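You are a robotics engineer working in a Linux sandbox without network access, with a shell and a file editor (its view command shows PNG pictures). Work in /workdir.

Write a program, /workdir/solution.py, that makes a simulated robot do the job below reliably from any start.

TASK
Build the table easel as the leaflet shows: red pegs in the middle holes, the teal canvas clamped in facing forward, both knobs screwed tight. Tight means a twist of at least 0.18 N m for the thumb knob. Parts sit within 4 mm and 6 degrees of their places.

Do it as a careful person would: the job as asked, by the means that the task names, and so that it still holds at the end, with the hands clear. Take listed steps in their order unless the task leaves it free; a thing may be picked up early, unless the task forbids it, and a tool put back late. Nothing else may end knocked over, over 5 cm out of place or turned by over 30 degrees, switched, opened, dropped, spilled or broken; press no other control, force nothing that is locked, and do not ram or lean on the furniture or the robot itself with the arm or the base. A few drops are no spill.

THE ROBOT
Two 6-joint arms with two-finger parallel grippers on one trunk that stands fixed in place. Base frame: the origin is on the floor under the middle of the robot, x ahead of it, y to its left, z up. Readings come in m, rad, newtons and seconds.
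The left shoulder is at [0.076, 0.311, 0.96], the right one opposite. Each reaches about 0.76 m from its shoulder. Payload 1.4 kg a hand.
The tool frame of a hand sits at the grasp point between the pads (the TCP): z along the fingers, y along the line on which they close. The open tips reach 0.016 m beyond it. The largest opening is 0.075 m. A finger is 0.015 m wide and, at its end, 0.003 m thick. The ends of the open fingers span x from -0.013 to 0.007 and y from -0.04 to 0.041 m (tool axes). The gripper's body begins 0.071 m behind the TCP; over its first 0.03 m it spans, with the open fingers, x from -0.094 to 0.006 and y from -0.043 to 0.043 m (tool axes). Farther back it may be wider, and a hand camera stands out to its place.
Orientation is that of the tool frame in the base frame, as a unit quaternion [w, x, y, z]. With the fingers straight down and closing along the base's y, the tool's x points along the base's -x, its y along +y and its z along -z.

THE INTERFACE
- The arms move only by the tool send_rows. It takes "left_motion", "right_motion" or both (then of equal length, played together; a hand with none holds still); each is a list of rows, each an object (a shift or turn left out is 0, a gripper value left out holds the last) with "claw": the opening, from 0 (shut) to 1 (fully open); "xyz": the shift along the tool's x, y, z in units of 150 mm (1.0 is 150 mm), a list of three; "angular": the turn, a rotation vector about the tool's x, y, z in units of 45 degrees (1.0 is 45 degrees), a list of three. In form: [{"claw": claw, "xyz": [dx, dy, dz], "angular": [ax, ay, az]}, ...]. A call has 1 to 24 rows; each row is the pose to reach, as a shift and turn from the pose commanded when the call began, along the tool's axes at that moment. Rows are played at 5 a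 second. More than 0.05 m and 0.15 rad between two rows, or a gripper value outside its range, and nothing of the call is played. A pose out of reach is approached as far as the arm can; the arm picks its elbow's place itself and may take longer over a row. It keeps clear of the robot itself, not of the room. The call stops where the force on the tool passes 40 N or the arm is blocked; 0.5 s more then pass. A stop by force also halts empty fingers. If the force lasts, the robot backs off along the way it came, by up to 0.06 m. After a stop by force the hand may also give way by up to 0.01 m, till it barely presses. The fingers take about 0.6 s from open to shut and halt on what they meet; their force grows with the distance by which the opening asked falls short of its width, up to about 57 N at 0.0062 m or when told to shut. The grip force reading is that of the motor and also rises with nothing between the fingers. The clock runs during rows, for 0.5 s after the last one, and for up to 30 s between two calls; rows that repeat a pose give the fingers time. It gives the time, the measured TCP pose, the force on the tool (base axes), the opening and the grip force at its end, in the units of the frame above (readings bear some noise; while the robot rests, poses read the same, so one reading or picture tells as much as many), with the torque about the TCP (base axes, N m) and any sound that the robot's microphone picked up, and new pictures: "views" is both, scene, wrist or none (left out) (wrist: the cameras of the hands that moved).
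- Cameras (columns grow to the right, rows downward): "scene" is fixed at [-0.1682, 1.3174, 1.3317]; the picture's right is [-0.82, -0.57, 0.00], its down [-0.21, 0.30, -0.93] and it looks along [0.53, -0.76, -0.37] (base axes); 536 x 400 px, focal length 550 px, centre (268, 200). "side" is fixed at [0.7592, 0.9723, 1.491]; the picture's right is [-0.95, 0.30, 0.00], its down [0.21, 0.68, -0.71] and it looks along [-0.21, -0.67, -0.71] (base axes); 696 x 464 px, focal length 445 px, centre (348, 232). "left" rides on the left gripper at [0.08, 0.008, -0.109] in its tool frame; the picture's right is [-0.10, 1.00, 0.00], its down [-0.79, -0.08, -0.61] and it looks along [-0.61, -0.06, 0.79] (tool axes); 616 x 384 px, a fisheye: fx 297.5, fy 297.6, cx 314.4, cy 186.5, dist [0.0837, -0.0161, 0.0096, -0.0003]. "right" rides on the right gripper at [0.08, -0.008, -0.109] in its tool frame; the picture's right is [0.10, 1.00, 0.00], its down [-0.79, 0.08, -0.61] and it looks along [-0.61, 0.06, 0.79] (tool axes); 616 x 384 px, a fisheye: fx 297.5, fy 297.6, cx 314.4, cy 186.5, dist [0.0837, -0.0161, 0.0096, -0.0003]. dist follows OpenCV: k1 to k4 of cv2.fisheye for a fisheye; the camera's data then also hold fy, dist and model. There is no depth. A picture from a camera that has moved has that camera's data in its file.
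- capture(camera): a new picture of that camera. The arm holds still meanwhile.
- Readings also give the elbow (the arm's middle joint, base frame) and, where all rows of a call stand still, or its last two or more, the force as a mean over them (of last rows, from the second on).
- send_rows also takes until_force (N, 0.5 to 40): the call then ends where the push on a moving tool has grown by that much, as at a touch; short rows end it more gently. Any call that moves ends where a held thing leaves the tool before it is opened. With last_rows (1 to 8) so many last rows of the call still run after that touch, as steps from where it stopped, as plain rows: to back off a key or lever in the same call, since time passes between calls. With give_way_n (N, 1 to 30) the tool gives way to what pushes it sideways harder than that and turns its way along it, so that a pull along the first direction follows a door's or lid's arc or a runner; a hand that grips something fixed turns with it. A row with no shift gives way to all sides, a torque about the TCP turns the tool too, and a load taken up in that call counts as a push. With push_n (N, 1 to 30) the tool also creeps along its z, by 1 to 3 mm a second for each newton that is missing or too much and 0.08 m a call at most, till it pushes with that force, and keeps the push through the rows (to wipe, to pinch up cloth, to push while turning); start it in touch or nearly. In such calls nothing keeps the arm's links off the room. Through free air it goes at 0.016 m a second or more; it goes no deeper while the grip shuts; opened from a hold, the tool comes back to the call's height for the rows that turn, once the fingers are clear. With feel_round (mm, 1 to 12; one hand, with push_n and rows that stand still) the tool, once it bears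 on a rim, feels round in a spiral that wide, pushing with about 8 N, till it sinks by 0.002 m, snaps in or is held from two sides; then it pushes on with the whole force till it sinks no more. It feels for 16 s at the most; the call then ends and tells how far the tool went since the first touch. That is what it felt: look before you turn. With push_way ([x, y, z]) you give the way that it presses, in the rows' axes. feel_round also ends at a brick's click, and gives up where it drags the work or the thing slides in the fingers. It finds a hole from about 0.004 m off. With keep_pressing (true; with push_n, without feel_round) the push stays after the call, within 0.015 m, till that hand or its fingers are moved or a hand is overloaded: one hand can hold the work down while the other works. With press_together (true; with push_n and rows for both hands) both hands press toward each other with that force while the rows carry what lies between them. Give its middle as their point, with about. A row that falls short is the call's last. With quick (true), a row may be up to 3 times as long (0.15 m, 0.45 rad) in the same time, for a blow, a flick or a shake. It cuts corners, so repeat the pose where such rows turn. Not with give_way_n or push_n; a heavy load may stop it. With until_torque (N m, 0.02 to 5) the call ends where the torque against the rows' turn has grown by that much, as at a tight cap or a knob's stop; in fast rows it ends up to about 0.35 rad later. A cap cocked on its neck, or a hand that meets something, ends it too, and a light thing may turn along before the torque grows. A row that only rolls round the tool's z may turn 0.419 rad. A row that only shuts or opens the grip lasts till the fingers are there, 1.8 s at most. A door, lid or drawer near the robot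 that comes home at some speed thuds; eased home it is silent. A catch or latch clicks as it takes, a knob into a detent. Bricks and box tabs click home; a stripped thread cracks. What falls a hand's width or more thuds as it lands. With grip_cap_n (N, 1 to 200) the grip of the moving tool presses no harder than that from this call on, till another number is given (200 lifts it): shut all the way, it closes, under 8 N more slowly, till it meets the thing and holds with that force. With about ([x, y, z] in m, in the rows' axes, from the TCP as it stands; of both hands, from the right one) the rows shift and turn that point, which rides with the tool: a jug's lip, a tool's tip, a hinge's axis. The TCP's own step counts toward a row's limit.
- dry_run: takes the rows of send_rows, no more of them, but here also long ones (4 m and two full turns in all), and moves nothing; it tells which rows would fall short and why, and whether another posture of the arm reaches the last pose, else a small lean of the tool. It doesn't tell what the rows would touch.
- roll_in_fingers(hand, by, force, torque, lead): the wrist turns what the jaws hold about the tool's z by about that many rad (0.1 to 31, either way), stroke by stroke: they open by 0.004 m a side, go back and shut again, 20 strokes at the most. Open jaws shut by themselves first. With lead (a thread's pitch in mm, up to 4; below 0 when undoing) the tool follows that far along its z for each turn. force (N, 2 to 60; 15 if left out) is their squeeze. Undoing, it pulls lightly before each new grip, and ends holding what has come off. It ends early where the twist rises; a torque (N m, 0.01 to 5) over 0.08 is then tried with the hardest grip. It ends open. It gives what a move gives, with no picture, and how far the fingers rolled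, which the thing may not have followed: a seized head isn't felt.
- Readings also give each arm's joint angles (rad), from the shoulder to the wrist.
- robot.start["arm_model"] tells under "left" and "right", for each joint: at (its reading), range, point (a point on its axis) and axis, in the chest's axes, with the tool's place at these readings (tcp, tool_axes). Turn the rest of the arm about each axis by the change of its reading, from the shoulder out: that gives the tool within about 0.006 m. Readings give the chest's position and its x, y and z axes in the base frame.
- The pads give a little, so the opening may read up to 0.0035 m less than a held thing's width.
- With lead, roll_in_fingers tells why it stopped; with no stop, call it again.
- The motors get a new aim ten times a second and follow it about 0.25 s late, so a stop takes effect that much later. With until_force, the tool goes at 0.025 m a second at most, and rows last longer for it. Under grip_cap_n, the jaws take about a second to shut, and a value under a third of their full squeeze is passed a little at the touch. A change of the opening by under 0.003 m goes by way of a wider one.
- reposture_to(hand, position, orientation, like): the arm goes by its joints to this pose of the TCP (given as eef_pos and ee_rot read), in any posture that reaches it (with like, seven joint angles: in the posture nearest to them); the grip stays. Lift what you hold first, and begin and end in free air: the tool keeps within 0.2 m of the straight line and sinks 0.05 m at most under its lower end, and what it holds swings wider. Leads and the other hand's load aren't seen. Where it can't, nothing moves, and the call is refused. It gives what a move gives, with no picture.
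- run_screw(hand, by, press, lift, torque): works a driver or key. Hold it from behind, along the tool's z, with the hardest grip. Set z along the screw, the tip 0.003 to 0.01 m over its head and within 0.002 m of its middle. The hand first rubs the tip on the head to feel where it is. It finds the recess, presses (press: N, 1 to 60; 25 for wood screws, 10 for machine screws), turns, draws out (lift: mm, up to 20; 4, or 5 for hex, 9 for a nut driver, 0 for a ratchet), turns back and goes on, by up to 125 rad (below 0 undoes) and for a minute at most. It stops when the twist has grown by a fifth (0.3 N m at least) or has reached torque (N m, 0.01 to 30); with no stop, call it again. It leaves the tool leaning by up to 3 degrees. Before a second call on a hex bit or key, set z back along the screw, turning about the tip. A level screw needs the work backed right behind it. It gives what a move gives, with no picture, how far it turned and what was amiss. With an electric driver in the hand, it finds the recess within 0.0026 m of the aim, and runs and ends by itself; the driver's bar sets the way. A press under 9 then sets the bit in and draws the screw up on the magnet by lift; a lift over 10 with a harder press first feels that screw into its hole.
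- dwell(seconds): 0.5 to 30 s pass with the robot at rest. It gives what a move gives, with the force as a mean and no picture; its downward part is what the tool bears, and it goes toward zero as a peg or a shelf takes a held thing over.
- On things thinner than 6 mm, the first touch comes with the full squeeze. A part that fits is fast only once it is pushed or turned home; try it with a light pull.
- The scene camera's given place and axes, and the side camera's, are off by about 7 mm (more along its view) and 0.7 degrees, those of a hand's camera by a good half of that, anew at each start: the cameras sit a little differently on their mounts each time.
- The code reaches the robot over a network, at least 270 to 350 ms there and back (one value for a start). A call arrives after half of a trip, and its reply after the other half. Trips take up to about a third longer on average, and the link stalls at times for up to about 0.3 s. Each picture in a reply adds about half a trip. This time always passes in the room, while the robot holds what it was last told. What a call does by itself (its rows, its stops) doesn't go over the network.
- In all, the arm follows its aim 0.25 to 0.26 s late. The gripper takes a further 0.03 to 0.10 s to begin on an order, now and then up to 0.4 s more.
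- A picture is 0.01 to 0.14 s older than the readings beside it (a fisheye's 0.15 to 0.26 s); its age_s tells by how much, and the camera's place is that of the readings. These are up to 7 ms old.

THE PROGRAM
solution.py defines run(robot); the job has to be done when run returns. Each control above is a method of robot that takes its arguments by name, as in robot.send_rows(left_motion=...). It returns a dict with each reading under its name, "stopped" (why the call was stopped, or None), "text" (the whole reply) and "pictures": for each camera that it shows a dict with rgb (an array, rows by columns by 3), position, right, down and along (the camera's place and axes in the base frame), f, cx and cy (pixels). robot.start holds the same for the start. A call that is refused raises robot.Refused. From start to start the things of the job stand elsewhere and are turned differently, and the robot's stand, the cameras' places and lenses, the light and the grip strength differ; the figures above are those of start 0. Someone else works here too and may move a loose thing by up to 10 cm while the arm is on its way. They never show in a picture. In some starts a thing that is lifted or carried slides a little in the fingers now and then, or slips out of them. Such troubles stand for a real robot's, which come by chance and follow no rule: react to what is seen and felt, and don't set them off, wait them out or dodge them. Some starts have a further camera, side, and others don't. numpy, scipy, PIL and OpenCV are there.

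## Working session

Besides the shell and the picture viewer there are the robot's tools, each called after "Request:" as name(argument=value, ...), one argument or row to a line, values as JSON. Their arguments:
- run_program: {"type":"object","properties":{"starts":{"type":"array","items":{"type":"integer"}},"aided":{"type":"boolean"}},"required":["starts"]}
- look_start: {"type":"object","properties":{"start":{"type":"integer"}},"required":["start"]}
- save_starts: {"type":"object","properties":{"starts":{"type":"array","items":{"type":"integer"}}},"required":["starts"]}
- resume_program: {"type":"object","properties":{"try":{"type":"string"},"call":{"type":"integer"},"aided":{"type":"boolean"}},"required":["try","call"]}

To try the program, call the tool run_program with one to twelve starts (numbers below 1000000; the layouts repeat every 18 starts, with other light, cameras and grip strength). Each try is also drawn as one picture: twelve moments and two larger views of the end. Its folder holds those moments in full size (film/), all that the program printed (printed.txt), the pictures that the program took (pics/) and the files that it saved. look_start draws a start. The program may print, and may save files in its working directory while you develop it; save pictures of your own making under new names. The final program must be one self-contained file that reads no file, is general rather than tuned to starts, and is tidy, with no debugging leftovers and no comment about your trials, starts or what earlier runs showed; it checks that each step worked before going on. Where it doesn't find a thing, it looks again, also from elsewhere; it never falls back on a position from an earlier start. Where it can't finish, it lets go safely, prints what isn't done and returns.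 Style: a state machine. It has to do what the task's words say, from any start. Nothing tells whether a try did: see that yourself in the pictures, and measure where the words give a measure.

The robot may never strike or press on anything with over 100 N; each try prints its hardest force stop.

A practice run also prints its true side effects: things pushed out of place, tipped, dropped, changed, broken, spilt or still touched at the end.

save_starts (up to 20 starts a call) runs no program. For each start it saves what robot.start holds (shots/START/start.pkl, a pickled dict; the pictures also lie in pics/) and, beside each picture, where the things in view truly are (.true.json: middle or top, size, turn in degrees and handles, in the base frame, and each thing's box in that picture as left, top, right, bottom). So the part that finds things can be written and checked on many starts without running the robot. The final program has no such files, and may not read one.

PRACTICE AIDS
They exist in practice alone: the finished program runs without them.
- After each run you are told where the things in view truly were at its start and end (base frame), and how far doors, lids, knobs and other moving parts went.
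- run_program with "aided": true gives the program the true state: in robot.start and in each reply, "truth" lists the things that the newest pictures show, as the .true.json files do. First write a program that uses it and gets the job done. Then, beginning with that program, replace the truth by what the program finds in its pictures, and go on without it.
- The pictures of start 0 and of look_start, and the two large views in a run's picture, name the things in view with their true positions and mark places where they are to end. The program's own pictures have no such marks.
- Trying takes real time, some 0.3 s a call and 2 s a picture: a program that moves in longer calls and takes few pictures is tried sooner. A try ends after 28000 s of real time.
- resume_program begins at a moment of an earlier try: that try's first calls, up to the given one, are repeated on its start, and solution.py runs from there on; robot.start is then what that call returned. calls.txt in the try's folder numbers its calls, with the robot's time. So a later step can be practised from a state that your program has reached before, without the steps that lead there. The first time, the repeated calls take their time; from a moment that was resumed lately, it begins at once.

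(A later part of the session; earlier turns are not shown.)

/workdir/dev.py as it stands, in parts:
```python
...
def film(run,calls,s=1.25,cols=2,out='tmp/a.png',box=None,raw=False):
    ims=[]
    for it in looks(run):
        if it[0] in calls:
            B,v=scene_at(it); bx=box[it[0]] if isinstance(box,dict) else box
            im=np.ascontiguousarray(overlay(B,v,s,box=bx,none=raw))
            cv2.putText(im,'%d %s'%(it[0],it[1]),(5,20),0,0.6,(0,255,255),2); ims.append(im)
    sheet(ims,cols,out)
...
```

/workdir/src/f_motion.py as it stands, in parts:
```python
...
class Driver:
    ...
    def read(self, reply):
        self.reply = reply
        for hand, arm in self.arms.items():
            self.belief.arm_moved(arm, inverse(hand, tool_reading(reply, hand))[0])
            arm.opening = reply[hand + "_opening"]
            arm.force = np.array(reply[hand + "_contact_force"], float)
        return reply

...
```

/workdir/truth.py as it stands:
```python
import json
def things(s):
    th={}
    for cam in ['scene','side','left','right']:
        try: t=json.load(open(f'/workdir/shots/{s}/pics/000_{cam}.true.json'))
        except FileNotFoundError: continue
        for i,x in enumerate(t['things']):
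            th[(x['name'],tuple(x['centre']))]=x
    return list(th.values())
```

```bash
cd /workdir && cat src/l_screwing.py; cat exp/dev.py | head -40
```

```text
from k_fitting import *

# ---------------------------------------------------------------- screwing a knob on

ROLLS = rad(np.arange(0, 720, 6))
KNOB_WIDTH, KNOB_OPENING, PITCH = 0.0275, 0.042, 0.001
TWIST = 0.25
SHORTEST_STROKE = rad(45)


class Stroke:
    """A turn of the hand about a knob's axis, clockwise from the first angle to the last."""

    def __init__(self, arm, tool, first, last):
        self.arm, self.tool, self.first, self.last = arm, tool, first, last
        self.length = last - first
        self.worth = min(self.length, 3.2) * (1 - 2.5 * norm(apply(tool, WRIST_IN_TOOL)[:2]))

    def tool_at(self, angle):
        return turn(EZ, -angle) @ self.tool

    def angle_now(self, axis):
        middle = (self.first + self.last) / 2
        return middle + wrap(-yaw_of(inv(axis) @ self.arm.tool() @ inv(self.tool)) - middle)

    def postures(self, axis, first, last):
        angles = np.linspace(first, last, 3 + int(abs(last - first) / 0.15))
        return self.arm.solve(np.array([axis @ self.tool_at(a) for a in angles]))[0]


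def longest_stroke(room, axes, tool, least_spare):
    """The longest turn that the arm can make with this tool pose on a knob at each of these poses."""
    spins, good = np.array([turn(EZ, -a) for a in ROLLS[:len(ROLLS) // 2]]), True
    for axis in axes:
        Q, spare = room.arm.solve(axis @ spins @ tool)
        good = good & (spare > least_spare)
        if good.any():
            good[good] = room.gaps(Q[good]) > 0.003
    runs, count = ndimage.label(np.tile(good, 2))
    run = ROLLS[runs == 1 + np.argmax(np.bincount(runs)[1:])] if count else np.zeros(1)
    return Stroke(room.arm, tool, run[0], run[-1])


class Screwing(Fitting):
    """Sets a knob on its stud and turns it, stroke by stroke, until it is tight."""

    stroke = None

    def stroke_with(self, arm, tool, depths, least_spare=0.08):
        room = Room(arm, KNOB_OPENING, self.belief.placed([self.body]))
        return longest_stroke(room, [self.axis_at(depth) for depth in depths], tool, least_spare)

    def best_stroke(self):
        return max((self.stroke_with(arm, grasp.T, (0.036, 0.006, 0.0))
                    for arm in self.hands.arms.values() for grasp in GRASPS["knob"]),
                   key=lambda stroke: stroke.worth)

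    def choose_spin(self):
        for spare in (0.28, 0.18, 0.08):
            self.stroke = self.stroke_with(self.arm, inv(self.body.local), (self.place.entry + HOVER, 0.004), spare)
            if self.stroke.length > rad(55):
                break
        if self.stroke.length < rad(20):
            raise Trouble("the knob cannot be turned on its stud as it is held")
        self.spin = turn(EZ, -self.stroke.first)

    def clear_stroke(self):
        """Keep the watching arm out of the turning hand's way."""
        Q = self.stroke.postures(self.axis_at(self.depth()), self.stroke.first, self.stroke.last)
        if Room(self.arm, KNOB_OPENING, [], other=self.hands.other(self.arm)).gaps(Q).min() < 0.015:
            self.watcher = None
            self.hands.park(self.hands.other(self.arm), other_is_busy=self.entered)

    def install(self):
        """Set the held knob on its stud and give it a first turn, so that the thread takes."""
        self.approach()
        self.enter()
        self.advance(0.002, 0.6, 0.003, 2)
        self.clear_stroke()
        self.turn_knob(self.depth(), 0.12)
        self.release()

    def turn_knob(self, depth, speed):
        """One stroke with the knob in the jaws. Tells how far it went and whether the twist ended it."""
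        stroke, axis = self.stroke, self.axis_at(depth - 0.0015)
        first, stopped = stroke.angle_now(axis), False
        try:
            self.hands.follow(self.arm, stroke.postures(axis, first, stroke.last), speed, until_torque=TWIST)
        except Stopped as stop:
            if "torque" not in str(stop):
                raise
            stopped = True
        return stroke.angle_now(axis) - first, stopped

    def tighten(self):
        """Turn the knob on its stud until it rests on the rail and twice resists the full twist."""
        hands, knob, way = self.hands, self.body, self.axes()[:, 2]
        self.stroke = stroke = self.best_stroke()
        if stroke.length < SHORTEST_STROKE:
            raise Unsuited("no hand has room to turn the knob")
        self.arm = arm = stroke.arm
        print("  stroke", arm.hand, np.degrees([stroke.first, stroke.last, np.arccos(-stroke.tool[2, 2])]))  #D
        self.clear_stroke()
        hands.go(arm, self.axis_at(self.depth() + 0.03) @ stroke.tool_at(stroke.first), opening=KNOB_OPENING)
        self.see_knob()
        hands.hover(arm, self.axis_at(self.depth() + 0.012) @ stroke.tool_at(stroke.first))
        stops = 0
        for count in range(int(12 * 2 * np.pi / stroke.length)):
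            if count % 3 == 0 or stops:
                self.see_knob()
            depth = self.depth()
            hands.close_on(knob, arm, inv(knob.pose) @ self.axis_at(depth) @ stroke.tool_at(stroke.first), KNOB_WIDTH)
            try:
                turned_by, stopped = self.turn_knob(depth, 0.14 if depth > 0.0015 else 0.09)
            finally:
                hands.relax(arm)
                hands.jaws_to(arm, KNOB_OPENING)
            knob.local = off(knob.local, -min(turned_by / (2 * np.pi) * PITCH, max(depth, 0)))
            self.belief.loosen(knob, (0, 0, 0.0003, 0, 0, 0), knob.pose)
            self.belief.loosen(self.foot, BUMPED * (2 if stopped else 0.5))
            print("  turned %.0f" % np.degrees(turned_by), stopped, "depth %.1f" % (depth * 1e3), tr(hands.robot.last, "knob"))  #D
            stops = stops + 1 if stopped else 0
            if stops > 1 and turned_by < rad(40) or stops > 3:
                break
            axis = self.axis_at(self.depth())
            hands.follow(arm, stroke.postures(axis, stroke.angle_now(axis), stroke.first), 0.2)
        self.see_knob()
        hands.line(arm, moved(arm.tool(), 0.035 * way))
        if stops < 2:
            raise Trouble("the knob turns on and on without getting tight")
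        if self.depth() > 0.002:
            raise Trouble(f"the knob sticks {self.depth() * 1000:.0f} mm above the rail")

    def see_knob(self):
        fit = self.hands.look(self.arm, self.body)
        if fit.lines > 10 and fit.quality < NO_FIT:
            self.hands.lose(self.body, "is not on its stud")
import pickle, time as _time, os, traceback
KIND={'easel foot':'foot','easel upright':'upright','stop peg':'peg','palette cup':'cup','easel ledge':'ledge','teal canvas':'canvas','canvas clamp':'clamp','head rail':'rail','thumb knob':'knob','peg block':'peg block','canvas block':'canvas block','easel leaflet':'leaflet'}
def true_pose(x):
    c=x['centre'];y=rad(x['yaw']);k=KIND[x['name']]
    if k=='upright': return flat(c[0],c[1],0.747,y)@turn(EX,-np.pi/2)@shift(0,0,-0.1335)@turn(EZ,np.pi)
    if k=='peg': return flat(*c,y)@turn(EX,rad(x['tilt']))@shift(0,0,0.002)
    return flat(c[0],c[1],x['foot_top_z'][0],y)
def down(h,p,tilt,roll=0.0,yaw=0.0):
    d=np.array(p)-arm_base(h); a=np.arctan2(d[1],d[0])+rad(yaw)
    return pose(rotation(EZ*a)@rotation(-EY*rad(tilt))@TOOL_DOWN@rotation(EZ*rad(roll)),p)
def run(robot):
    R=Logged(robot)
    np.set_printoptions(precision=1,suppress=True,linewidth=200,formatter={'float':lambda x:'%6.1f'%x})
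    try: main(R)
    except Exception as e: print(traceback.format_exc()); say("FAILED",repr(e))
    finally: R.dump()
#STATE
import io
class _P(pickle.Pickler):
    def persistent_id(self,o):
        if isinstance(o,Shape): return next((('shape',k) for k,v in SHAPES.items() if v is o),None)
        if isinstance(o,View): return ('none',0)
        if type(o).__name__=='Logged': return ('robot',0)
        if isinstance(o,type) and o.__name__ in globals() and globals()[o.__name__] is o: return ('class',o.__name__)
class _U(pickle.Unpickler):
    robot=None
    def persistent_load(self,p): return {'shape':lambda:SHAPES[p[1]],'robot':lambda:self.robot,'class':lambda:globals()[p[1]],'none':lambda:None}[p[0]]()
def freeze(o): f=io.BytesIO(); _P(f).dump(o); return f.getvalue()
def thaw(b,R=None): u=_U(io.BytesIO(b)); u.robot=R; return u.load()
def save_state(R,D,name):
    open('ck_%s.pkl'%name,'wb').write(freeze((R.calls,D))); print('CK',name,'call',R.calls)
def load_state(R,path):
    R.calls,D=thaw(open('/workdir/runs/'+path+'.pkl','rb').read(),R); return D
def show(F): return ' '.join('%s %.2f/%d'%(b.kind[:3],f.quality,f.lines) for b,f in F.items() if f.lines>4)
def delta(A,B_):
    E=inv(A)@B_; return np.r_[E[:3,3]*1e3,np.degrees(rotvec(E))]
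def tr(r,name): return [(x['centre'],x['yaw'],x['tilt']) for x in r.get('truth',[]) if KIND[x['name']]==name]
_out=None
def print(*a,**k):
    global _out
```

```bash
cd /workdir && for f in runs/0[12]*_*/log.txt; do if grep -q "slipped out" $f; then echo "$f: $(grep -c 'slipped out' $f) $(grep -m1 -o 'the [a-z]* has slipped out' $f)"; awk '/slipped out/{f=1} f&&/^  search/{print "     " $0; exit}' $f | cut -c1-220; fi; done; ls -d runs/02[0-7]_* | wc -l; cat tmp/calls.py | head -20
```

```text
runs/018_start30/log.txt: 2 the upright has slipped out
runs/023_start130/log.txt: 1 the upright has slipped out
       search upright True [ 395.1  505.0  746.9]  [([0.358, 0.444, 0.747], -92.0, 90), ([0.391, 0.503, 0.747], -95.0, 90)]
runs/023_start132/log.txt: 2 the upright has slipped out
       search upright True [ 420.8  456.6  747.0]  [([0.421, 0.462, 0.747], -89.0, 90), ([0.423, 0.523, 0.747], -88.0, 90)]
runs/023_start134/log.txt: 1 the ledge has slipped out
       search ledge True [ 557.6  373.5  749.9]  [([0.563, 0.376, 0.75], -77.0, 0)]
runs/023_start135/log.txt: 1 the clamp has slipped out
       search clamp True [ 465.2  -31.8  748.5]  [([0.468, -0.045, 0.748], -5.0, 0)]
runs/023_start141/log.txt: 1 the upright has slipped out
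       search upright True [ 545.7  462.3  747.0]  [([0.537, 0.187, 0.888], -175.0, 13), ([0.553, 0.456, 0.747], -94.0, 90)]
runs/025_start151/log.txt: 1 the foot has slipped out
       search foot True [ 518.6  219.7  769.4]  [([0.528, 0.217, 0.769], -180.0, 0)]
runs/026_start158/log.txt: 4 the foot has slipped out
       search foot True [ 485.1  232.1  769.4]  [([0.5, 0.222, 0.769], 166.0, 0)]
runs/026_start168/log.txt: 2 the upright has slipped out
       search upright True [ 424.3  515.2  747.0]  [([0.472, 0.324, 0.888], -80.0, 13), ([0.418, 0.523, 0.747], -89.0, 90)]
runs/026_start174/log.txt: 2 the upright has slipped out
       search upright True [ 412.8  291.9  747.1]  [([0.414, 0.294, 0.747], -90.0, 90), ([0.486, 0.378, 0.747], -92.0, 90)]
runs/027_start175/log.txt: 1 the upright has slipped out
       search upright True [ 469.1 -254.8  747.0]  [([0.481, 0.308, 0.747], -93.0, 90), ([0.472, -0.256, 0.75], -132.0, 90)]
runs/027_start182/log.txt: 1 the knob has slipped out
       search knob True [ 487.4 -104.9  750.0]  [([0.474, -0.103, 0.75], 152.0, 180), ([0.685, -0.293, 0.75], 129.0, 0)]
runs/027_start192/log.txt: 1 the clamp has slipped out
       search clamp True [ 358.0   91.1  748.5]  [([0.36, 0.094, 0.749], -101.0, 0)]
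82
exec(open('/workdir/dev.py').read())
run=sys.argv[1]; lo,hi=int(sys.argv[2]),int(sys.argv[3]); kinds=sys.argv[4:]
n=0
np.set_printoptions(precision=0,suppress=True,formatter={'float':lambda x:'%.0f'%x})
for name,kw,r in load(run):
    if name in('note','start') or not isinstance(r,dict): continue
    n+=1
    if n>hi: break
    if n<lo: continue
    s=''
    for h in HANDS:
        if h+'_motion' in kw or kw.get('hand')==h:
            T=meas(r,h); s+=' %s rows %d at %s z %s open %.1f t %.1f'%(h[0],len(kw.get(h+'_motion',[])),T[:3,3]*1e3,T[:3,2]*100,r[h+'_opening']*1e3,r['time_s'])
    if name=='capture': s=kw['camera']
    print(n,name[:4],s,(r.get('stopped') or '')[:50],' '.join('%s%s y%.0f t%.0f'%(KIND[x['name']][:3],np.array(x['centre'])*1e3,x['yaw'],x['tilt']) for x in r.get('truth',[]) if KIND[x['name']] in kinds), 'SOUND' if 'thud' in r.get('text','') else '')
```

```bash
cd /workdir && grep -v "^ adv\|^== CHOOSE\|^   plan\|^ ring\|^== SWEEP\|  far" runs/027_start190/log.txt | cut -c1-230 | awk '/FETCH canvas/{f=1} f' | head -60
```

```text
== FETCH canvas 5 call 311 t 697 cpu 71
  fetch canvas 0.78 False
  take canvas 1.05 right 14 skew 0 
  look r 314 foo 0.83/73 lea 0.69/95 led 0.86/104 upr 0.87/69 upr 0.66/83 cla 0.85/59 cup 0.94/6
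  look r 316 foo 0.86/73 lea 0.66/93 led 0.82/107 upr 0.84/61 upr 0.66/84 can 0.88/14 cla 0.63/84 cup 0.79/20 cup 0.84/17
  grip miss [   0.4    1.0    0.0   -0.0   -0.2    0.4]
  opening 15.5
  look r 321 foo 0.87/74 lea 0.67/93 led 0.87/108 upr 0.74/82 upr 0.66/83 can 0.95/12 can 0.77/78 cla 0.59/89 cup 0.83/21 cup 0.82/15
  in hand change [ -14.3    1.0    7.9    0.5    3.5    0.2]
== FIT canvas 5 call 321 t 722 cpu 75
  look r 325 lea 0.56/65 upr 0.98/66
  look l 327 foo 0.98/14 lea 0.76/58 led 0.60/126 upr 0.43/26 upr 0.54/27 can 0.85/158
  look r 329 lea 0.55/54 upr 0.95/23 upr 0.99/56 can 0.94/15
  look l 330 foo 0.98/14 lea 0.76/58 led 0.70/104 upr 0.90/34 upr 0.04/14 can 0.86/156
  look r 331 lea 0.56/54 upr 0.86/81 upr 0.00/88 can 0.94/15
lined [ -38.0   -9.8    5.2    0.1    6.1  -24.5] bias [   0.0   -2.7    5.9   -2.8    4.4    0.3]
  look r 334 lea 0.07/31 upr 0.16/48 upr 0.38/72 can 1.00/7 can 0.81/54
lined [  30.8  -21.2  -18.7    1.1  -19.8    4.0] bias [  -5.7   -1.3    7.4    2.4  -13.2    1.9]
  look r 336 upr 0.46/13 upr 0.43/49 can 0.82/59
lined [   4.5  -13.1    9.8    0.4   -2.9    1.2] bias [  -6.9    1.2    9.2    2.8  -23.7    2.7]
Trouble while trying to put the held part into its place: the canvas stays 15 mm beside its way in
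   at line_up:2704 < enter:2911 < install:2805 < fit:3806
== RECOVER canvas 5 call 336 t 767 cpu 82
== FIT canvas 5 call 338 t 773 cpu 82
Trouble while trying to put the held part into its place: the canvas cannot go into its place as it is held
   at choose_spin:2681 < approach:2686 < install:2804 < fit:3806
== RECOVER canvas 5 call 338 t 773 cpu 82
== FIT canvas 5 call 339 t 776 cpu 83
Trouble while trying to put the held part into its place: the canvas cannot go into its place as it is held
   at choose_spin:2681 < approach:2686 < install:2804 < fit:3806
== RECOVER canvas 5 call 339 t 776 cpu 83
== FIT canvas 5 call 340 t 778 cpu 83
Trouble while trying to put the held part into its place: the canvas cannot go into its place as it is held
   at choose_spin:2681 < approach:2686 < install:2804 < fit:3806
== RECOVER canvas 5 call 340 t 778 cpu 83
== PUT_DOWN canvas 5 call 340 t 778 cpu 83
Trouble while trying to put a held part back on the table: there is no spot on the table for the canvas
   at put_away:3642 < put_down:3647
== RECOVER canvas 5 call 340 t 778 cpu 83
== PUT_DOWN canvas 5 call 340 t 778 cpu 83
Trouble while trying to put a held part back on the table: there is no spot on the table for the canvas
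   at put_away:3642 < put_down:3647
== RECOVER canvas 5 call 340 t 778 cpu 84
== PUT_DOWN canvas 5 call 340 t 778 cpu 84
Trouble while trying to put a held part back on the table: there is no spot on the table for the canvas
   at put_away:3642 < put_down:3647
== RECOVER canvas 5 call 340 t 778 cpu 84
== PUT_DOWN canvas 5 call 340 t 778 cpu 84
Trouble while trying to put a held part back on the table: there is no spot on the table for the canvas
   at put_away:3642 < put_down:3647
== RECOVER canvas 5 call 340 t 778 cpu 84
== PUT_DOWN canvas 5 call 340 t 778 cpu 84
Trouble while trying to put a held part back on the table: there is no spot on the table for the canvas
   at put_away:3642 < put_down:3647
== RECOVER canvas 5 call 340 t 778 cpu 85
== PUT_DOWN canvas 5 call 340 t 778 cpu 85
Trouble while trying to put a held part back on the table: there is no spot on the table for the canvas
   at put_away:3642 < put_down:3647
== RECOVER canvas 5 call 340 t 778 cpu 85
== PUT_DOWN canvas 5 call 340 t 778 cpu 85
```

```bash
cd /workdir && export OMP_NUM_THREADS=1 OPENBLAS_NUM_THREADS=1 PYTHONPATH=$PYTHONPATH:/workdir && python3 tmp/calls.py 027_start190 314 340 canvas foot | cut -c1-200; python3 - <<'E'
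exec(open('/workdir/dev.py').read())
film('027_start190',[321,325,327,329,330,331,334,336],s=1.1,cols=2)
E
```

```text
314 capt right  foo[439 260 769] y-168 t0 can[615 82 797] y-90 t0 
315 send  r rows 13 at [615 -3 868] z [-1 97 -23] open 42.1 t 712.1  foo[439 260 769] y-168 t0 can[615 82 797] y-90 t0 
316 capt right  foo[439 260 769] y-168 t0 can[615 82 797] y-90 t0 
317 send  r rows 11 at [608 -2 834] z [-2 97 -24] open 42.1 t 716.0  foo[439 260 769] y-168 t0 can[615 82 797] y-90 t0 
318 send  r rows 7 at [610 -0 842] z [-1 97 -24] open 42.1 t 718.4  foo[439 260 769] y-168 t0 can[615 82 797] y-90 t0 
319 send  r rows 2 at [610 -1 842] z [-1 97 -24] open 15.5 t 719.8  foo[439 260 769] y-168 t0 can[614 82 797] y-90 t0 
320 send  r rows 6 at [610 -2 875] z [-2 97 -24] open 15.5 t 721.9  foo[439 260 769] y-168 t0 can[613 82 829] y-90 t0 
321 capt right  foo[439 260 769] y-168 t0 can[613 82 829] y-90 t0 
322 send  r rows 24 at [476 21 1152] z [52 62 -59] open 15.4 t 733.4  foo[439 260 769] y-168 t0 can[514 69 1081] y-134 t24 
323 send  r rows 24 at [352 246 1034] z [91 29 -30] open 15.4 t 739.1  foo[439 260 769] y-168 t0 can[426 272 985] y-167 t15 
324 send  r rows 6 at [350 241 968] z [91 29 -31] open 15.3 t 741.2  foo[439 260 769] y-168 t0 can[423 265 915] y-166 t14 
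325 capt right  foo[439 260 769] y-168 t0 can[423 265 915] y-166 t14 
326 send  l rows 18 at [468 334 954] z [32 -43 -85] open 74.6 t 747.2  foo[439 260 769] y-168 t0 can[423 265 914] y-167 t14 
327 capt left  foo[439 260 769] y-168 t0 can[423 265 914] y-167 t14 
328 send  r rows 12 at [360 241 960] z [94 28 -20] open 15.3 t 751.3  foo[439 260 769] y-168 t0 can[437 266 914] y-168 t15 
329 capt right  foo[439 260 769] y-168 t0 can[437 266 914] y-168 t15 
330 capt left  foo[439 260 769] y-168 t0 can[437 266 914] y-168 t15 
331 capt right  foo[439 260 769] y-168 t0 can[437 266 914] y-168 t15 
332 send  r rows 24 at [344 193 967] z [69 70 -18] open 15.3 t 759.0  foo[434 251 769] y-163 t0 can[396 256 921] y-139 t16 
333 send  r rows 4 at [344 194 966] z [69 70 -18] open 15.3 t 760.7  foo[434 251 769] y-163 t0 can[396 256 921] y-138 t16 
334 capt right  foo[434 251 769] y-163 t0 can[396 256 921] y-138 t16 
335 send  r rows 24 at [342 182 973] z [76 63 16] open 15.3 t 767.1  foo[431 244 769] y-160 t0 can[407 244 958] y-144 t27 
336 capt right  foo[431 244 769] y-160 t0 can[407 244 958] y-144 t27 
337 send  r rows 8 at [341 182 974] z [76 63 16] open 15.3 t 770.3  foo[431 244 769] y-160 t0 can[405 243 959] y-144 t26 
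338 send  r rows 6 at [326 164 990] z [76 64 16] open 15.3 t 772.9  foo[431 244 769] y-160 t0 can[393 224 974] y-144 t27 
339 send  r rows 8 at [292 131 999] z [76 64 16] open 15.3 t 775.6  foo[431 244 769] y-160 t0 can[359 191 983] y-144 t26 
340 send  r rows 6 at [292 132 1028] z [76 64 16] open 15.3 t 778.0  foo[431 244 769] y-160 t0 can[360 192 1013] y-144 t27 
```

View /workdir/tmp/a.png

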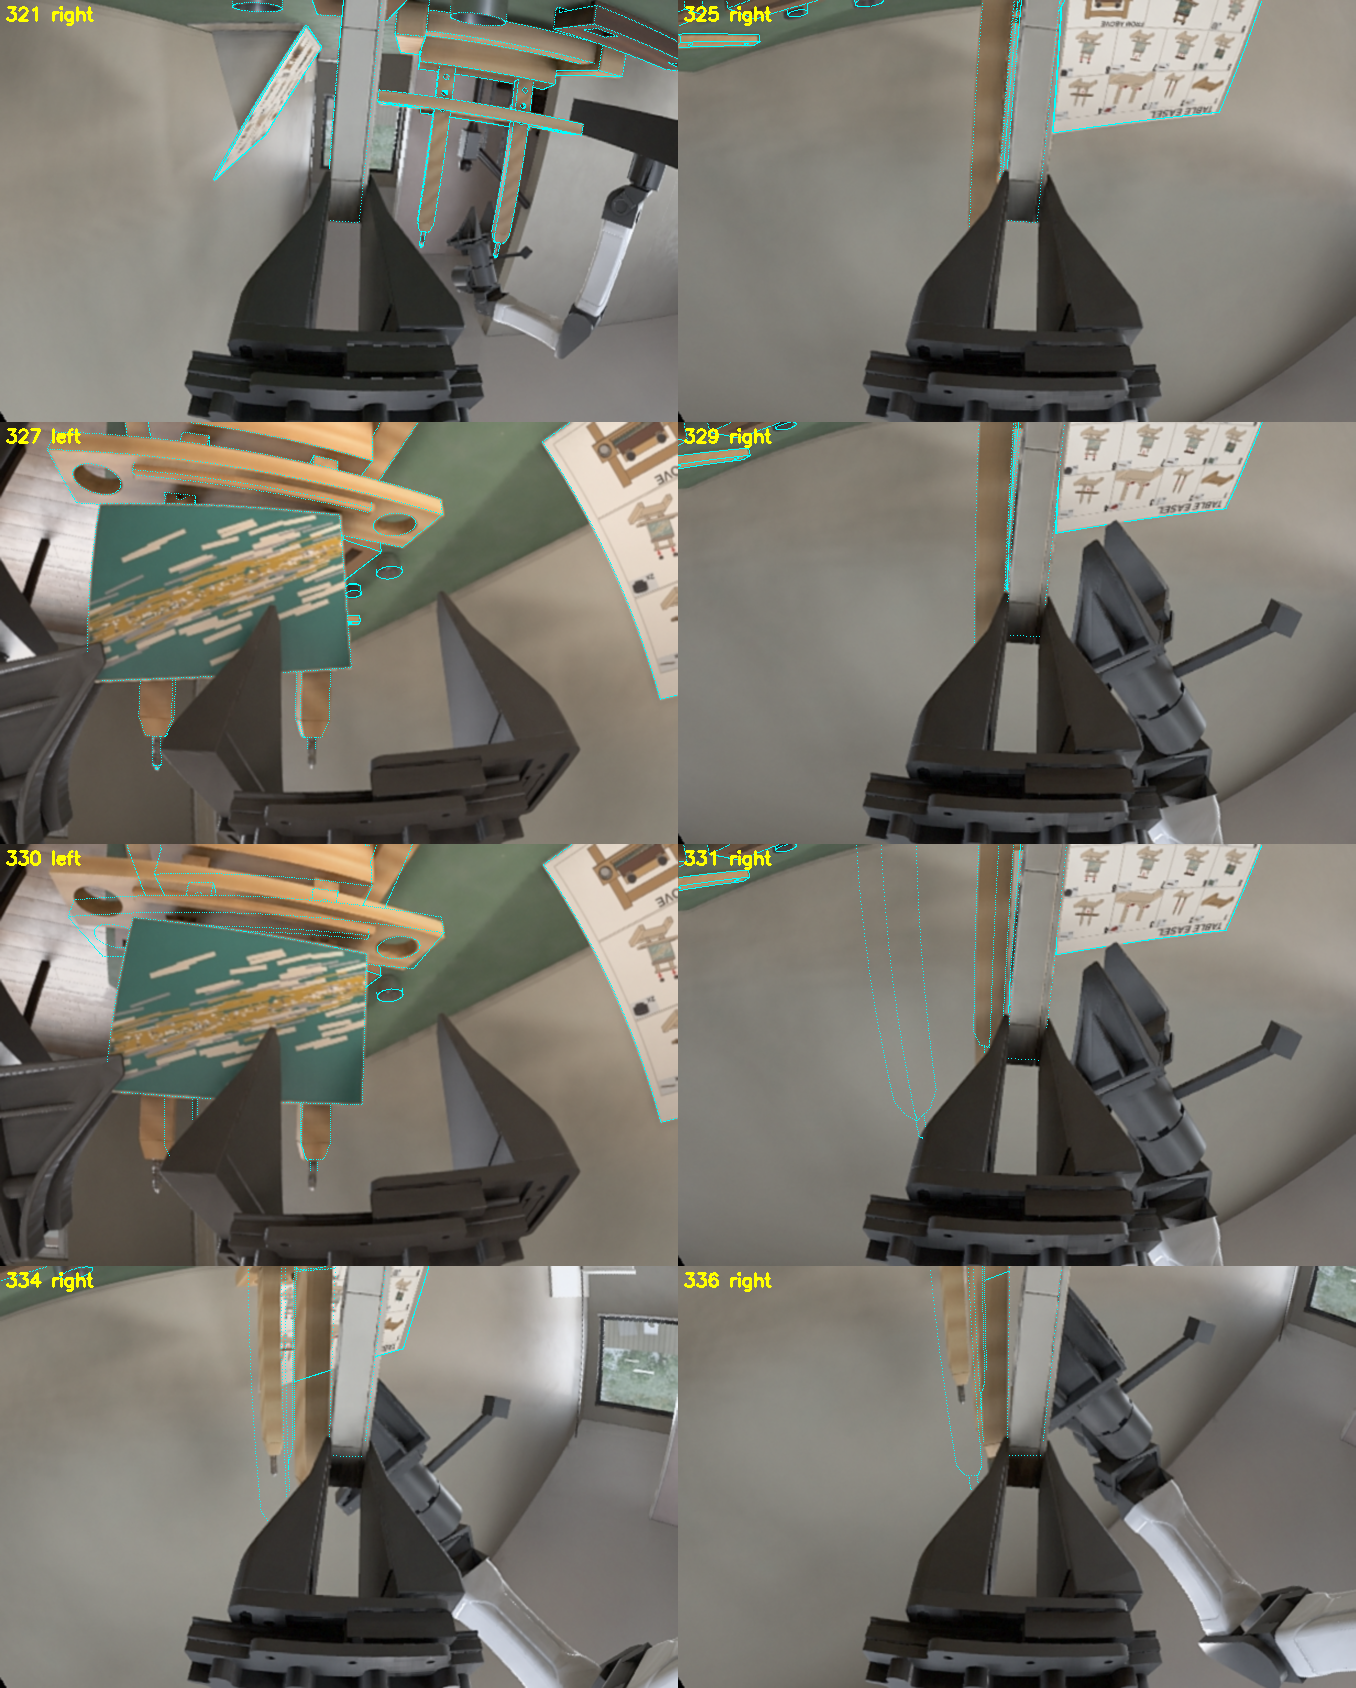

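```bash
cd /workdir && sed -n 95,240p src/d_vision.py
```

```text
        across = normals[:, None, ::-1] * vec(-1, 1)
        before, middle, after = (sample(self.image, line + k * across, cv2.INTER_CUBIC)
                                 for k in (-1.2, 0, 1.2))
        profile = (before + middle + after) / 3
        slope = np.linalg.norm(profile[:, 6:-4] - profile[:, 4:-6], axis=2)
        askew = np.linalg.norm(after - before, axis=2)[:, 5:-5] / 2.4
        strength = (slope - askew) / (profile[:, 5:-5].mean(2) + 30)
        like = sample(self.likeness(colours), line)
        score = np.clip((strength - 0.02) / 0.09, 0, 1)
        score *= 1 - inner[:, None] * 0.85 * (1 - np.maximum(like[:, :-10], like[:, 2:-8]))
        score *= 1 - outer[:, None] * 0.7 * np.minimum(like[:, 10:], like[:, 8:-2])
        a, b, c = slope[:, :-2], slope[:, 1:-1], slope[:, 2:]
        score = np.where((b >= a) & (b > c) & self.inside(line[:, 6:-6], 1), score[:, 1:-1], 0)
        offset = steps[6:-6] + np.clip(0.25 * (a - c) / np.minimum(a - 2 * b + c, -1e-9), -0.5, 0.5)
        best = np.argsort(-score, axis=1)[:, :2 + int(reach / 6)]
        return np.take_along_axis(offset, best, 1), np.take_along_axis(score, best, 1)


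def sample(image, pixels, how=cv2.INTER_LINEAR):
    return cv2.remap(image, pixels.astype(np.float32), None, how, borderMode=cv2.BORDER_REPLICATE)


def camera_pose(picture):
    u, _, vt = np.linalg.svd(np.column_stack([picture[k] for k in ("right", "down", "along")]))
    return pose(u @ vt, picture["position"])


def hidden(eye, points, placed, grown):
    """Which points lie behind one of the placed shapes, given as (shape, pose)."""
    result = np.zeros(len(points), bool)
    rays = points - eye
    lengths = (rays ** 2).sum(1)
    for shape, T in placed:
        toward = apply(T, shape.middle) - eye
        nearest = np.clip(rays @ toward / lengths, 0, 1)[:, None] * rays - toward
        near = np.flatnonzero(((nearest ** 2).sum(1) < (shape.radius + grown) ** 2) & ~result)
        if len(near):
            back = inv(T)
            result[near] = shape.hides(apply(back, eye), apply(back, points[near]), grown)
    return result


# ---------------------------------------------------------------- fitting a shape to a picture's edges

class Outline:
    """The edges of a placed shape that a camera should see, as short search lines."""

    def __init__(self, view, camera, shape, T, pivot, others, alike):
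        to_camera, eye = inv(camera) @ T, camera[:3, 3]
        k, points, outward, contour = shape.edges_seen_from(apply(inv(T), eye))
        seen = apply(to_camera, points)
        pixels = view.project(seen)
        run = (view.project(seen + 1e-5 * shape.tangents[k] @ to_camera[:3, :3].T) - pixels) / 1e-5
        length = np.linalg.norm(run, axis=1) * shape.spacing[k]
        spacing = np.clip(length.sum() / 260, 2.0, 7.0)
        use = np.flatnonzero(shape.lots[k] < length / spacing)
        use = use[~shape.hides(apply(inv(T), eye), shape.points[k[use]], -0.0003)]
        self.whole = len(use)
        use = use[view.inside(pixels[use]) & (seen[use, 2] > 0.015)]
        use = use[~hidden(eye, apply(T, points[use]), others, 0.0015)]
        k, seen, self.pixels, run = k[use], seen[use], pixels[use], run[use]
        points, outward = apply(T, points[use]), outward[use] @ T[:3, :3].T
        normals = run[:, ::-1] * vec(-1, 1) / (np.linalg.norm(run, axis=1, keepdims=True) + 1e-9)
        slope = np.stack([((view.project(seen + 1e-5 * e) - self.pixels) * normals).sum(1)
                          for e in camera[:3, :3]], 1) / 1e-5
        sign = np.where((slope * outward).sum(1) < 0, -1.0, 1.0)[:, None]
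        self.normals, slope = normals * sign, slope * sign
        self.jacobian = np.hstack([slope, np.cross(points - pivot, slope)])
        beyond = eye + 6 * (points + 0.002 * outward - eye)
        self.contour, self.rim = contour[use], shape.rim[k]
        self.free = self.contour & ~hidden(eye, beyond, alike + [(shape, T)], 0.0)
        self.weight = np.where(self.free | self.rim, 1.0, 0.4) * np.minimum(spacing / 4, 1)
        self.scale = np.median(np.linalg.norm(slope, axis=1)) if len(use) else 1.0

    def search(self, view, reach, colours):
        inner = np.where(self.contour | self.rim, 1.0, 0.6)
        self.offsets, self.scores = view.edge_peaks(self.pixels, self.normals, reach, colours,
                                                    inner, self.free * 1.0)

    def agreement(self, motions, blur):
        """For each motion, line and edge found there, how well the moved line meets that edge."""
        misses = (motions @ self.jacobian.T)[..., None] - self.offsets
        return self.scores * np.exp(-0.5 * np.minimum((misses / blur) ** 2, 30))

    def best_motion(self, start, spread, blurs, random):
        """The likeliest small motion of the shape and its precision; the shape is expected at
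        the motion start, with this covariance."""
        prior = np.linalg.inv(spread)

        def worth(motions, blur):
            fit = np.log(0.1 + self.agreement(motions, blur).sum(2)) @ self.weight
            return 0.5 * fit - 0.5 * (((motions - start) @ prior) * (motions - start)).sum(1)

        motions = np.zeros((1, 6))
        if blurs[0] > 1.5:
            draws = random.standard_normal((500, 6)) * random.uniform(0.3, 1.5, (500, 1))
            motions = np.vstack([motions, start + draws @ np.linalg.cholesky(spread).T])
            motions = motions[np.argsort(-worth(motions, blurs[0]))[:10]]
        J = self.jacobian
        for blur in blurs:
            share = self.agreement(motions, blur)
            share *= self.weight[:, None] / (0.1 + share.sum(2, keepdims=True)) / blur ** 2
            precision = (J.T * share.sum(2)[:, None]) @ J
            pull = (share * self.offsets).sum(2) @ J + prior @ start
            motions = np.linalg.solve(precision + prior, pull[..., None])[..., 0]
        best = np.argmax(worth(motions, blurs[-1]))
        return motions[best], precision[best]


GOOD_FIT, FAIR_FIT, NO_FIT = 0.62, 0.47, 0.27


class Fit:
    """A shape's pose fitted to one picture. motion is how far it went from the expected pose
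    (a shift of the pivot and a turn); quality is the share of its outline that was found."""

    def __init__(self, view, camera, shape, T, colours, spread, others, alike, random):
        self.pivot = pivot = apply(T, shape.middle)
        self.motion, self.precision = np.zeros(6), np.zeros((6, 6))
        self.quality = self.evidence = self.lines = self.share = 0.0
        doubt = None
        for _ in range(4):
            step = shift(*(pivot + self.motion[:3])) @ pose(rotation(self.motion[3:])) @ shift(*-pivot)
            outline = Outline(view, camera, shape, step @ T, pivot + self.motion[:3], others, alike)
            if len(outline.pixels) < 8:
                self.quality = self.evidence = self.lines = self.share = 0.0
                return
            J = outline.jacobian
            if doubt is None:
                doubt = np.percentile(np.sqrt(((J @ spread) * J).sum(1)), 80)
            finest = max(0.7, 0.0002 * outline.scale)
            outline.search(view, int(np.clip(2.5 * doubt + 2.5, 3, 45)), colours)
            blurs = np.geomspace(np.clip(doubt / 2.5, 1.5 * finest, 7), finest, 6)
            motion, self.precision = outline.best_motion(-self.motion, spread, blurs, random)
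            self.motion = self.motion + motion
            found = np.minimum(2 * outline.agreement(motion[None], 1.3 * finest)[0].max(1), 1)
            firm = outline.weight * np.where(outline.free | outline.rim, 1.0, 0.4)
            self.quality, self.evidence = found @ firm / firm.sum(), found @ firm
            self.lines, self.share = firm.sum(), len(found) / outline.whole
            doubt = np.percentile(np.abs(J @ motion), 90) / 6
            if doubt < 0.25:
                return

    @property
    def good(self):
        return self.quality > GOOD_FIT and self.evidence > 6
```

```bash
cd /workdir && grep -v "^ adv\|^== CHOOSE\|^   plan\|^ ring\|^== SWEEP\|  far\|^   at" runs/027_start185/log.txt | cut -c1-200 | awk '/FETCH canvas/{f=1} f' | head -42; grep -v "^ adv\|^== CHOOSE\|^   plan\|^ ring\|^== SWEEP\|  far\|^   at" runs/027_start191/log.txt | cut -c1-200 | awk '/call 27[0-9] /{f=1} f' | head -30; for f in runs/027_*/log.txt; do awk '/take canvas/{f=1} f&&/in hand change/{print FILENAME, $0; f=0}' $f; done
```

```text
== FETCH canvas 5 call 327 t 743 cpu 103
  fetch canvas 0.71 False
  take canvas 0.48 right 18 skew 0 
  look r 330 foo 0.82/80 lea 0.63/86 led 0.72/24 upr 0.62/115 upr 0.68/94 can 0.94/38
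  look r 332 foo 0.82/57 lea 0.63/71 led 0.51/30 upr 0.63/117 upr 0.64/95 can 0.93/54 rai 0.94/68
  grip miss [  -0.5   -1.7   -0.2    0.2   -0.1   -0.1]
  opening 15.3
  look r 336 foo 0.80/76 lea 0.70/44 led 0.50/28 upr 0.60/121 upr 0.82/97 can 0.96/43 rai 1.00/30
  in hand change [   0.0    0.0    0.0    0.0    0.0    0.0]
== FIT canvas 5 call 336 t 767 cpu 106
Trouble while trying to put the held part into its place: the canvas cannot go into its place as it is held
== RECOVER canvas 5 call 336 t 767 cpu 106
== FIT canvas 5 call 336 t 767 cpu 106
Trouble while trying to put the held part into its place: the canvas cannot go into its place as it is held
== RECOVER canvas 5 call 336 t 767 cpu 106
== FIT canvas 5 call 336 t 767 cpu 106
Trouble while trying to put the held part into its place: the canvas cannot go into its place as it is held
== RECOVER canvas 5 call 336 t 767 cpu 106
== FIT canvas 5 call 336 t 767 cpu 106
Trouble while trying to put the held part into its place: the canvas cannot go into its place as it is held
== RECOVER canvas 5 call 336 t 767 cpu 106
== PUT_DOWN canvas 5 call 336 t 767 cpu 106
  look r 339 foo 0.92/33 lea 0.83/127 led 0.99/49 upr 0.00/13 can 0.86/48 cla 0.68/133
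  look r 345 foo 0.70/43 lea 0.78/117 led 0.94/59 upr 0.90/79 can 0.90/94 cla 0.69/112
== FETCH canvas 5 call 345 t 796 cpu 114
  fetch canvas 0.67 False
== ARRANGE canvas 5 call 345 t 796 cpu 116
   way 9 [ 455.6  103.4] -146 2 []
  slide left 50 9 of 9
  look l 351 foo 0.68/124 lea 0.64/23 led 0.87/101 upr 0.93/80 rai 0.89/40 cup 0.81/20 peg 0.60/6 kno 0.54/46
  look l 353 foo 0.65/116 led 0.75/73 upr 0.99/59 rai 0.88/21 cup 0.73/15 peg 0.67/7 kno 0.58/37
  grip miss [  -2.1   -1.9   -1.0    0.2    0.0   -0.4]
  opening 27.7
  slid [   8.3   -5.7   -0.9    0.1   -0.9   -0.3] [   8.5    0.3   15.6   -4.7    2.2   -8.2]
  slid [  10.5   -5.9   -3.4   -0.5   -1.9   -0.2] [  17.5    3.7   19.7   -4.2   13.6  -23.2]
  slid [   2.9   -1.7   -1.8    0.4   -1.4    0.4] [  19.3    9.3   12.9    6.8   16.2  -33.8]
  slid [  -2.1    2.6   -1.1    0.7   -0.9    1.4] [  13.7    6.6   18.4   12.5   11.4  -45.7]
  slid [  -6.1    2.0   -0.4    1.1   -0.7    1.5] [   4.1    4.5   15.9   30.7    7.4  -53.9]
  slid [  -3.4    1.0   -0.2    0.9   -0.5    0.8] [  -1.6    3.4   14.0   44.4    6.9  -59.6]
  slid [   1.4    1.5   -1.2    0.5   -0.4    0.0] [  -0.6    2.2   14.8   51.2   10.0  -64.8]
  slid [   6.8    3.0   -1.9    0.3   -0.3   -1.3] [   5.5    3.6   14.6   49.2   19.9  -60.1]
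  slid [   5.8    2.4   -2.3    0.1   -0.3   -1.2] [  10.0    5.3   16.3   42.9   29.4  -53.8]
== CHECK peg 3 call 270 t 610 cpu 61
  misplacement peg [  -0.2   -0.1   -0.1] 1.0
  misplacement peg [  -0.2   -0.1   -0.1] 1.0
== FETCH ledge 4 call 270 t 610 cpu 61
  fetch ledge 0.90 False
  take ledge 1.20 left 110 skew 0 
  look l 274 foo 0.72/89 lea 1.00/61 led 0.97/191 upr 0.88/83 upr 0.25/5
  look l 276 foo 0.60/80 lea 1.00/41 led 0.94/206 upr 0.89/80
  grip miss [   0.2   -1.6   -0.1    0.2    0.1   -0.5]
  opening 57.7
  look l 281 foo 0.50/89 lea 1.00/37 led 0.88/197 upr 0.87/82 upr 0.07/13
  in hand change [  -0.5   -0.7    0.6   -0.7   -0.3    0.4]
== FIT ledge 4 call 281 t 639 cpu 62
Trouble while trying to put the held part into its place: the ledge cannot go into its place as it is held
== RECOVER ledge 4 call 281 t 639 cpu 62
== FIT ledge 4 call 281 t 639 cpu 62
Trouble while trying to put the held part into its place: the ledge cannot go into its place as it is held
== RECOVER ledge 4 call 281 t 639 cpu 62
== PUT_DOWN ledge 4 call 281 t 639 cpu 62
  look l 283 foo 0.48/25 lea 0.97/90 led 0.88/195
  look l 289 foo 0.16/26 lea 1.00/119 led 0.96/167
== FETCH ledge 4 call 289 t 658 cpu 63
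  fetch ledge 0.87 False
  take ledge 1.19 left 128 skew 0 
  look l 291 foo 0.25/28 lea 0.99/110 led 0.96/200
  look l 293 foo 0.47/29 lea 0.94/85 led 0.96/203
  grip miss [   0.6   -0.5   -0.4    0.2    0.2    0.2]
  opening 57.7
  look l 297 foo 0.25/29 lea 0.99/85 led 0.88/173
  in hand change [   0.1   -0.8    1.1   -0.1    0.4    0.4]
runs/027_start176/log.txt   in hand change [   0.0    0.0    0.0    0.0    0.0    0.0]
runs/027_start178/log.txt   in hand change [  -1.1    0.3   -0.7    0.4    0.3   -0.2]
runs/027_start182/log.txt   in hand change [  -0.5    0.4    0.6    0.4    0.3   -0.0]
runs/027_start185/log.txt   in hand change [   0.0    0.0    0.0    0.0    0.0    0.0]
runs/027_start185/log.txt   in hand change [   0.0    0.0    0.0    0.0    0.0    0.0]
runs/027_start187/log.txt   in hand change [   0.0    0.0    0.0    0.0    0.0    0.0]
runs/027_start188/log.txt   in hand change [ -10.6    0.0    7.5   -0.3    3.3   -0.4]
runs/027_start189/log.txt   in hand change [   0.3   -0.4    1.4    0.0    0.5    0.5]
runs/027_start190/log.txt   in hand change [ -14.3    1.0    7.9    0.5    3.5    0.2]
runs/027_start191/log.txt   in hand change [   0.0    0.0    0.0    0.0    0.0    0.0]
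runs/027_start192/log.txt   in hand change [   0.0    0.0    0.0    0.0    0.0    0.0]
```

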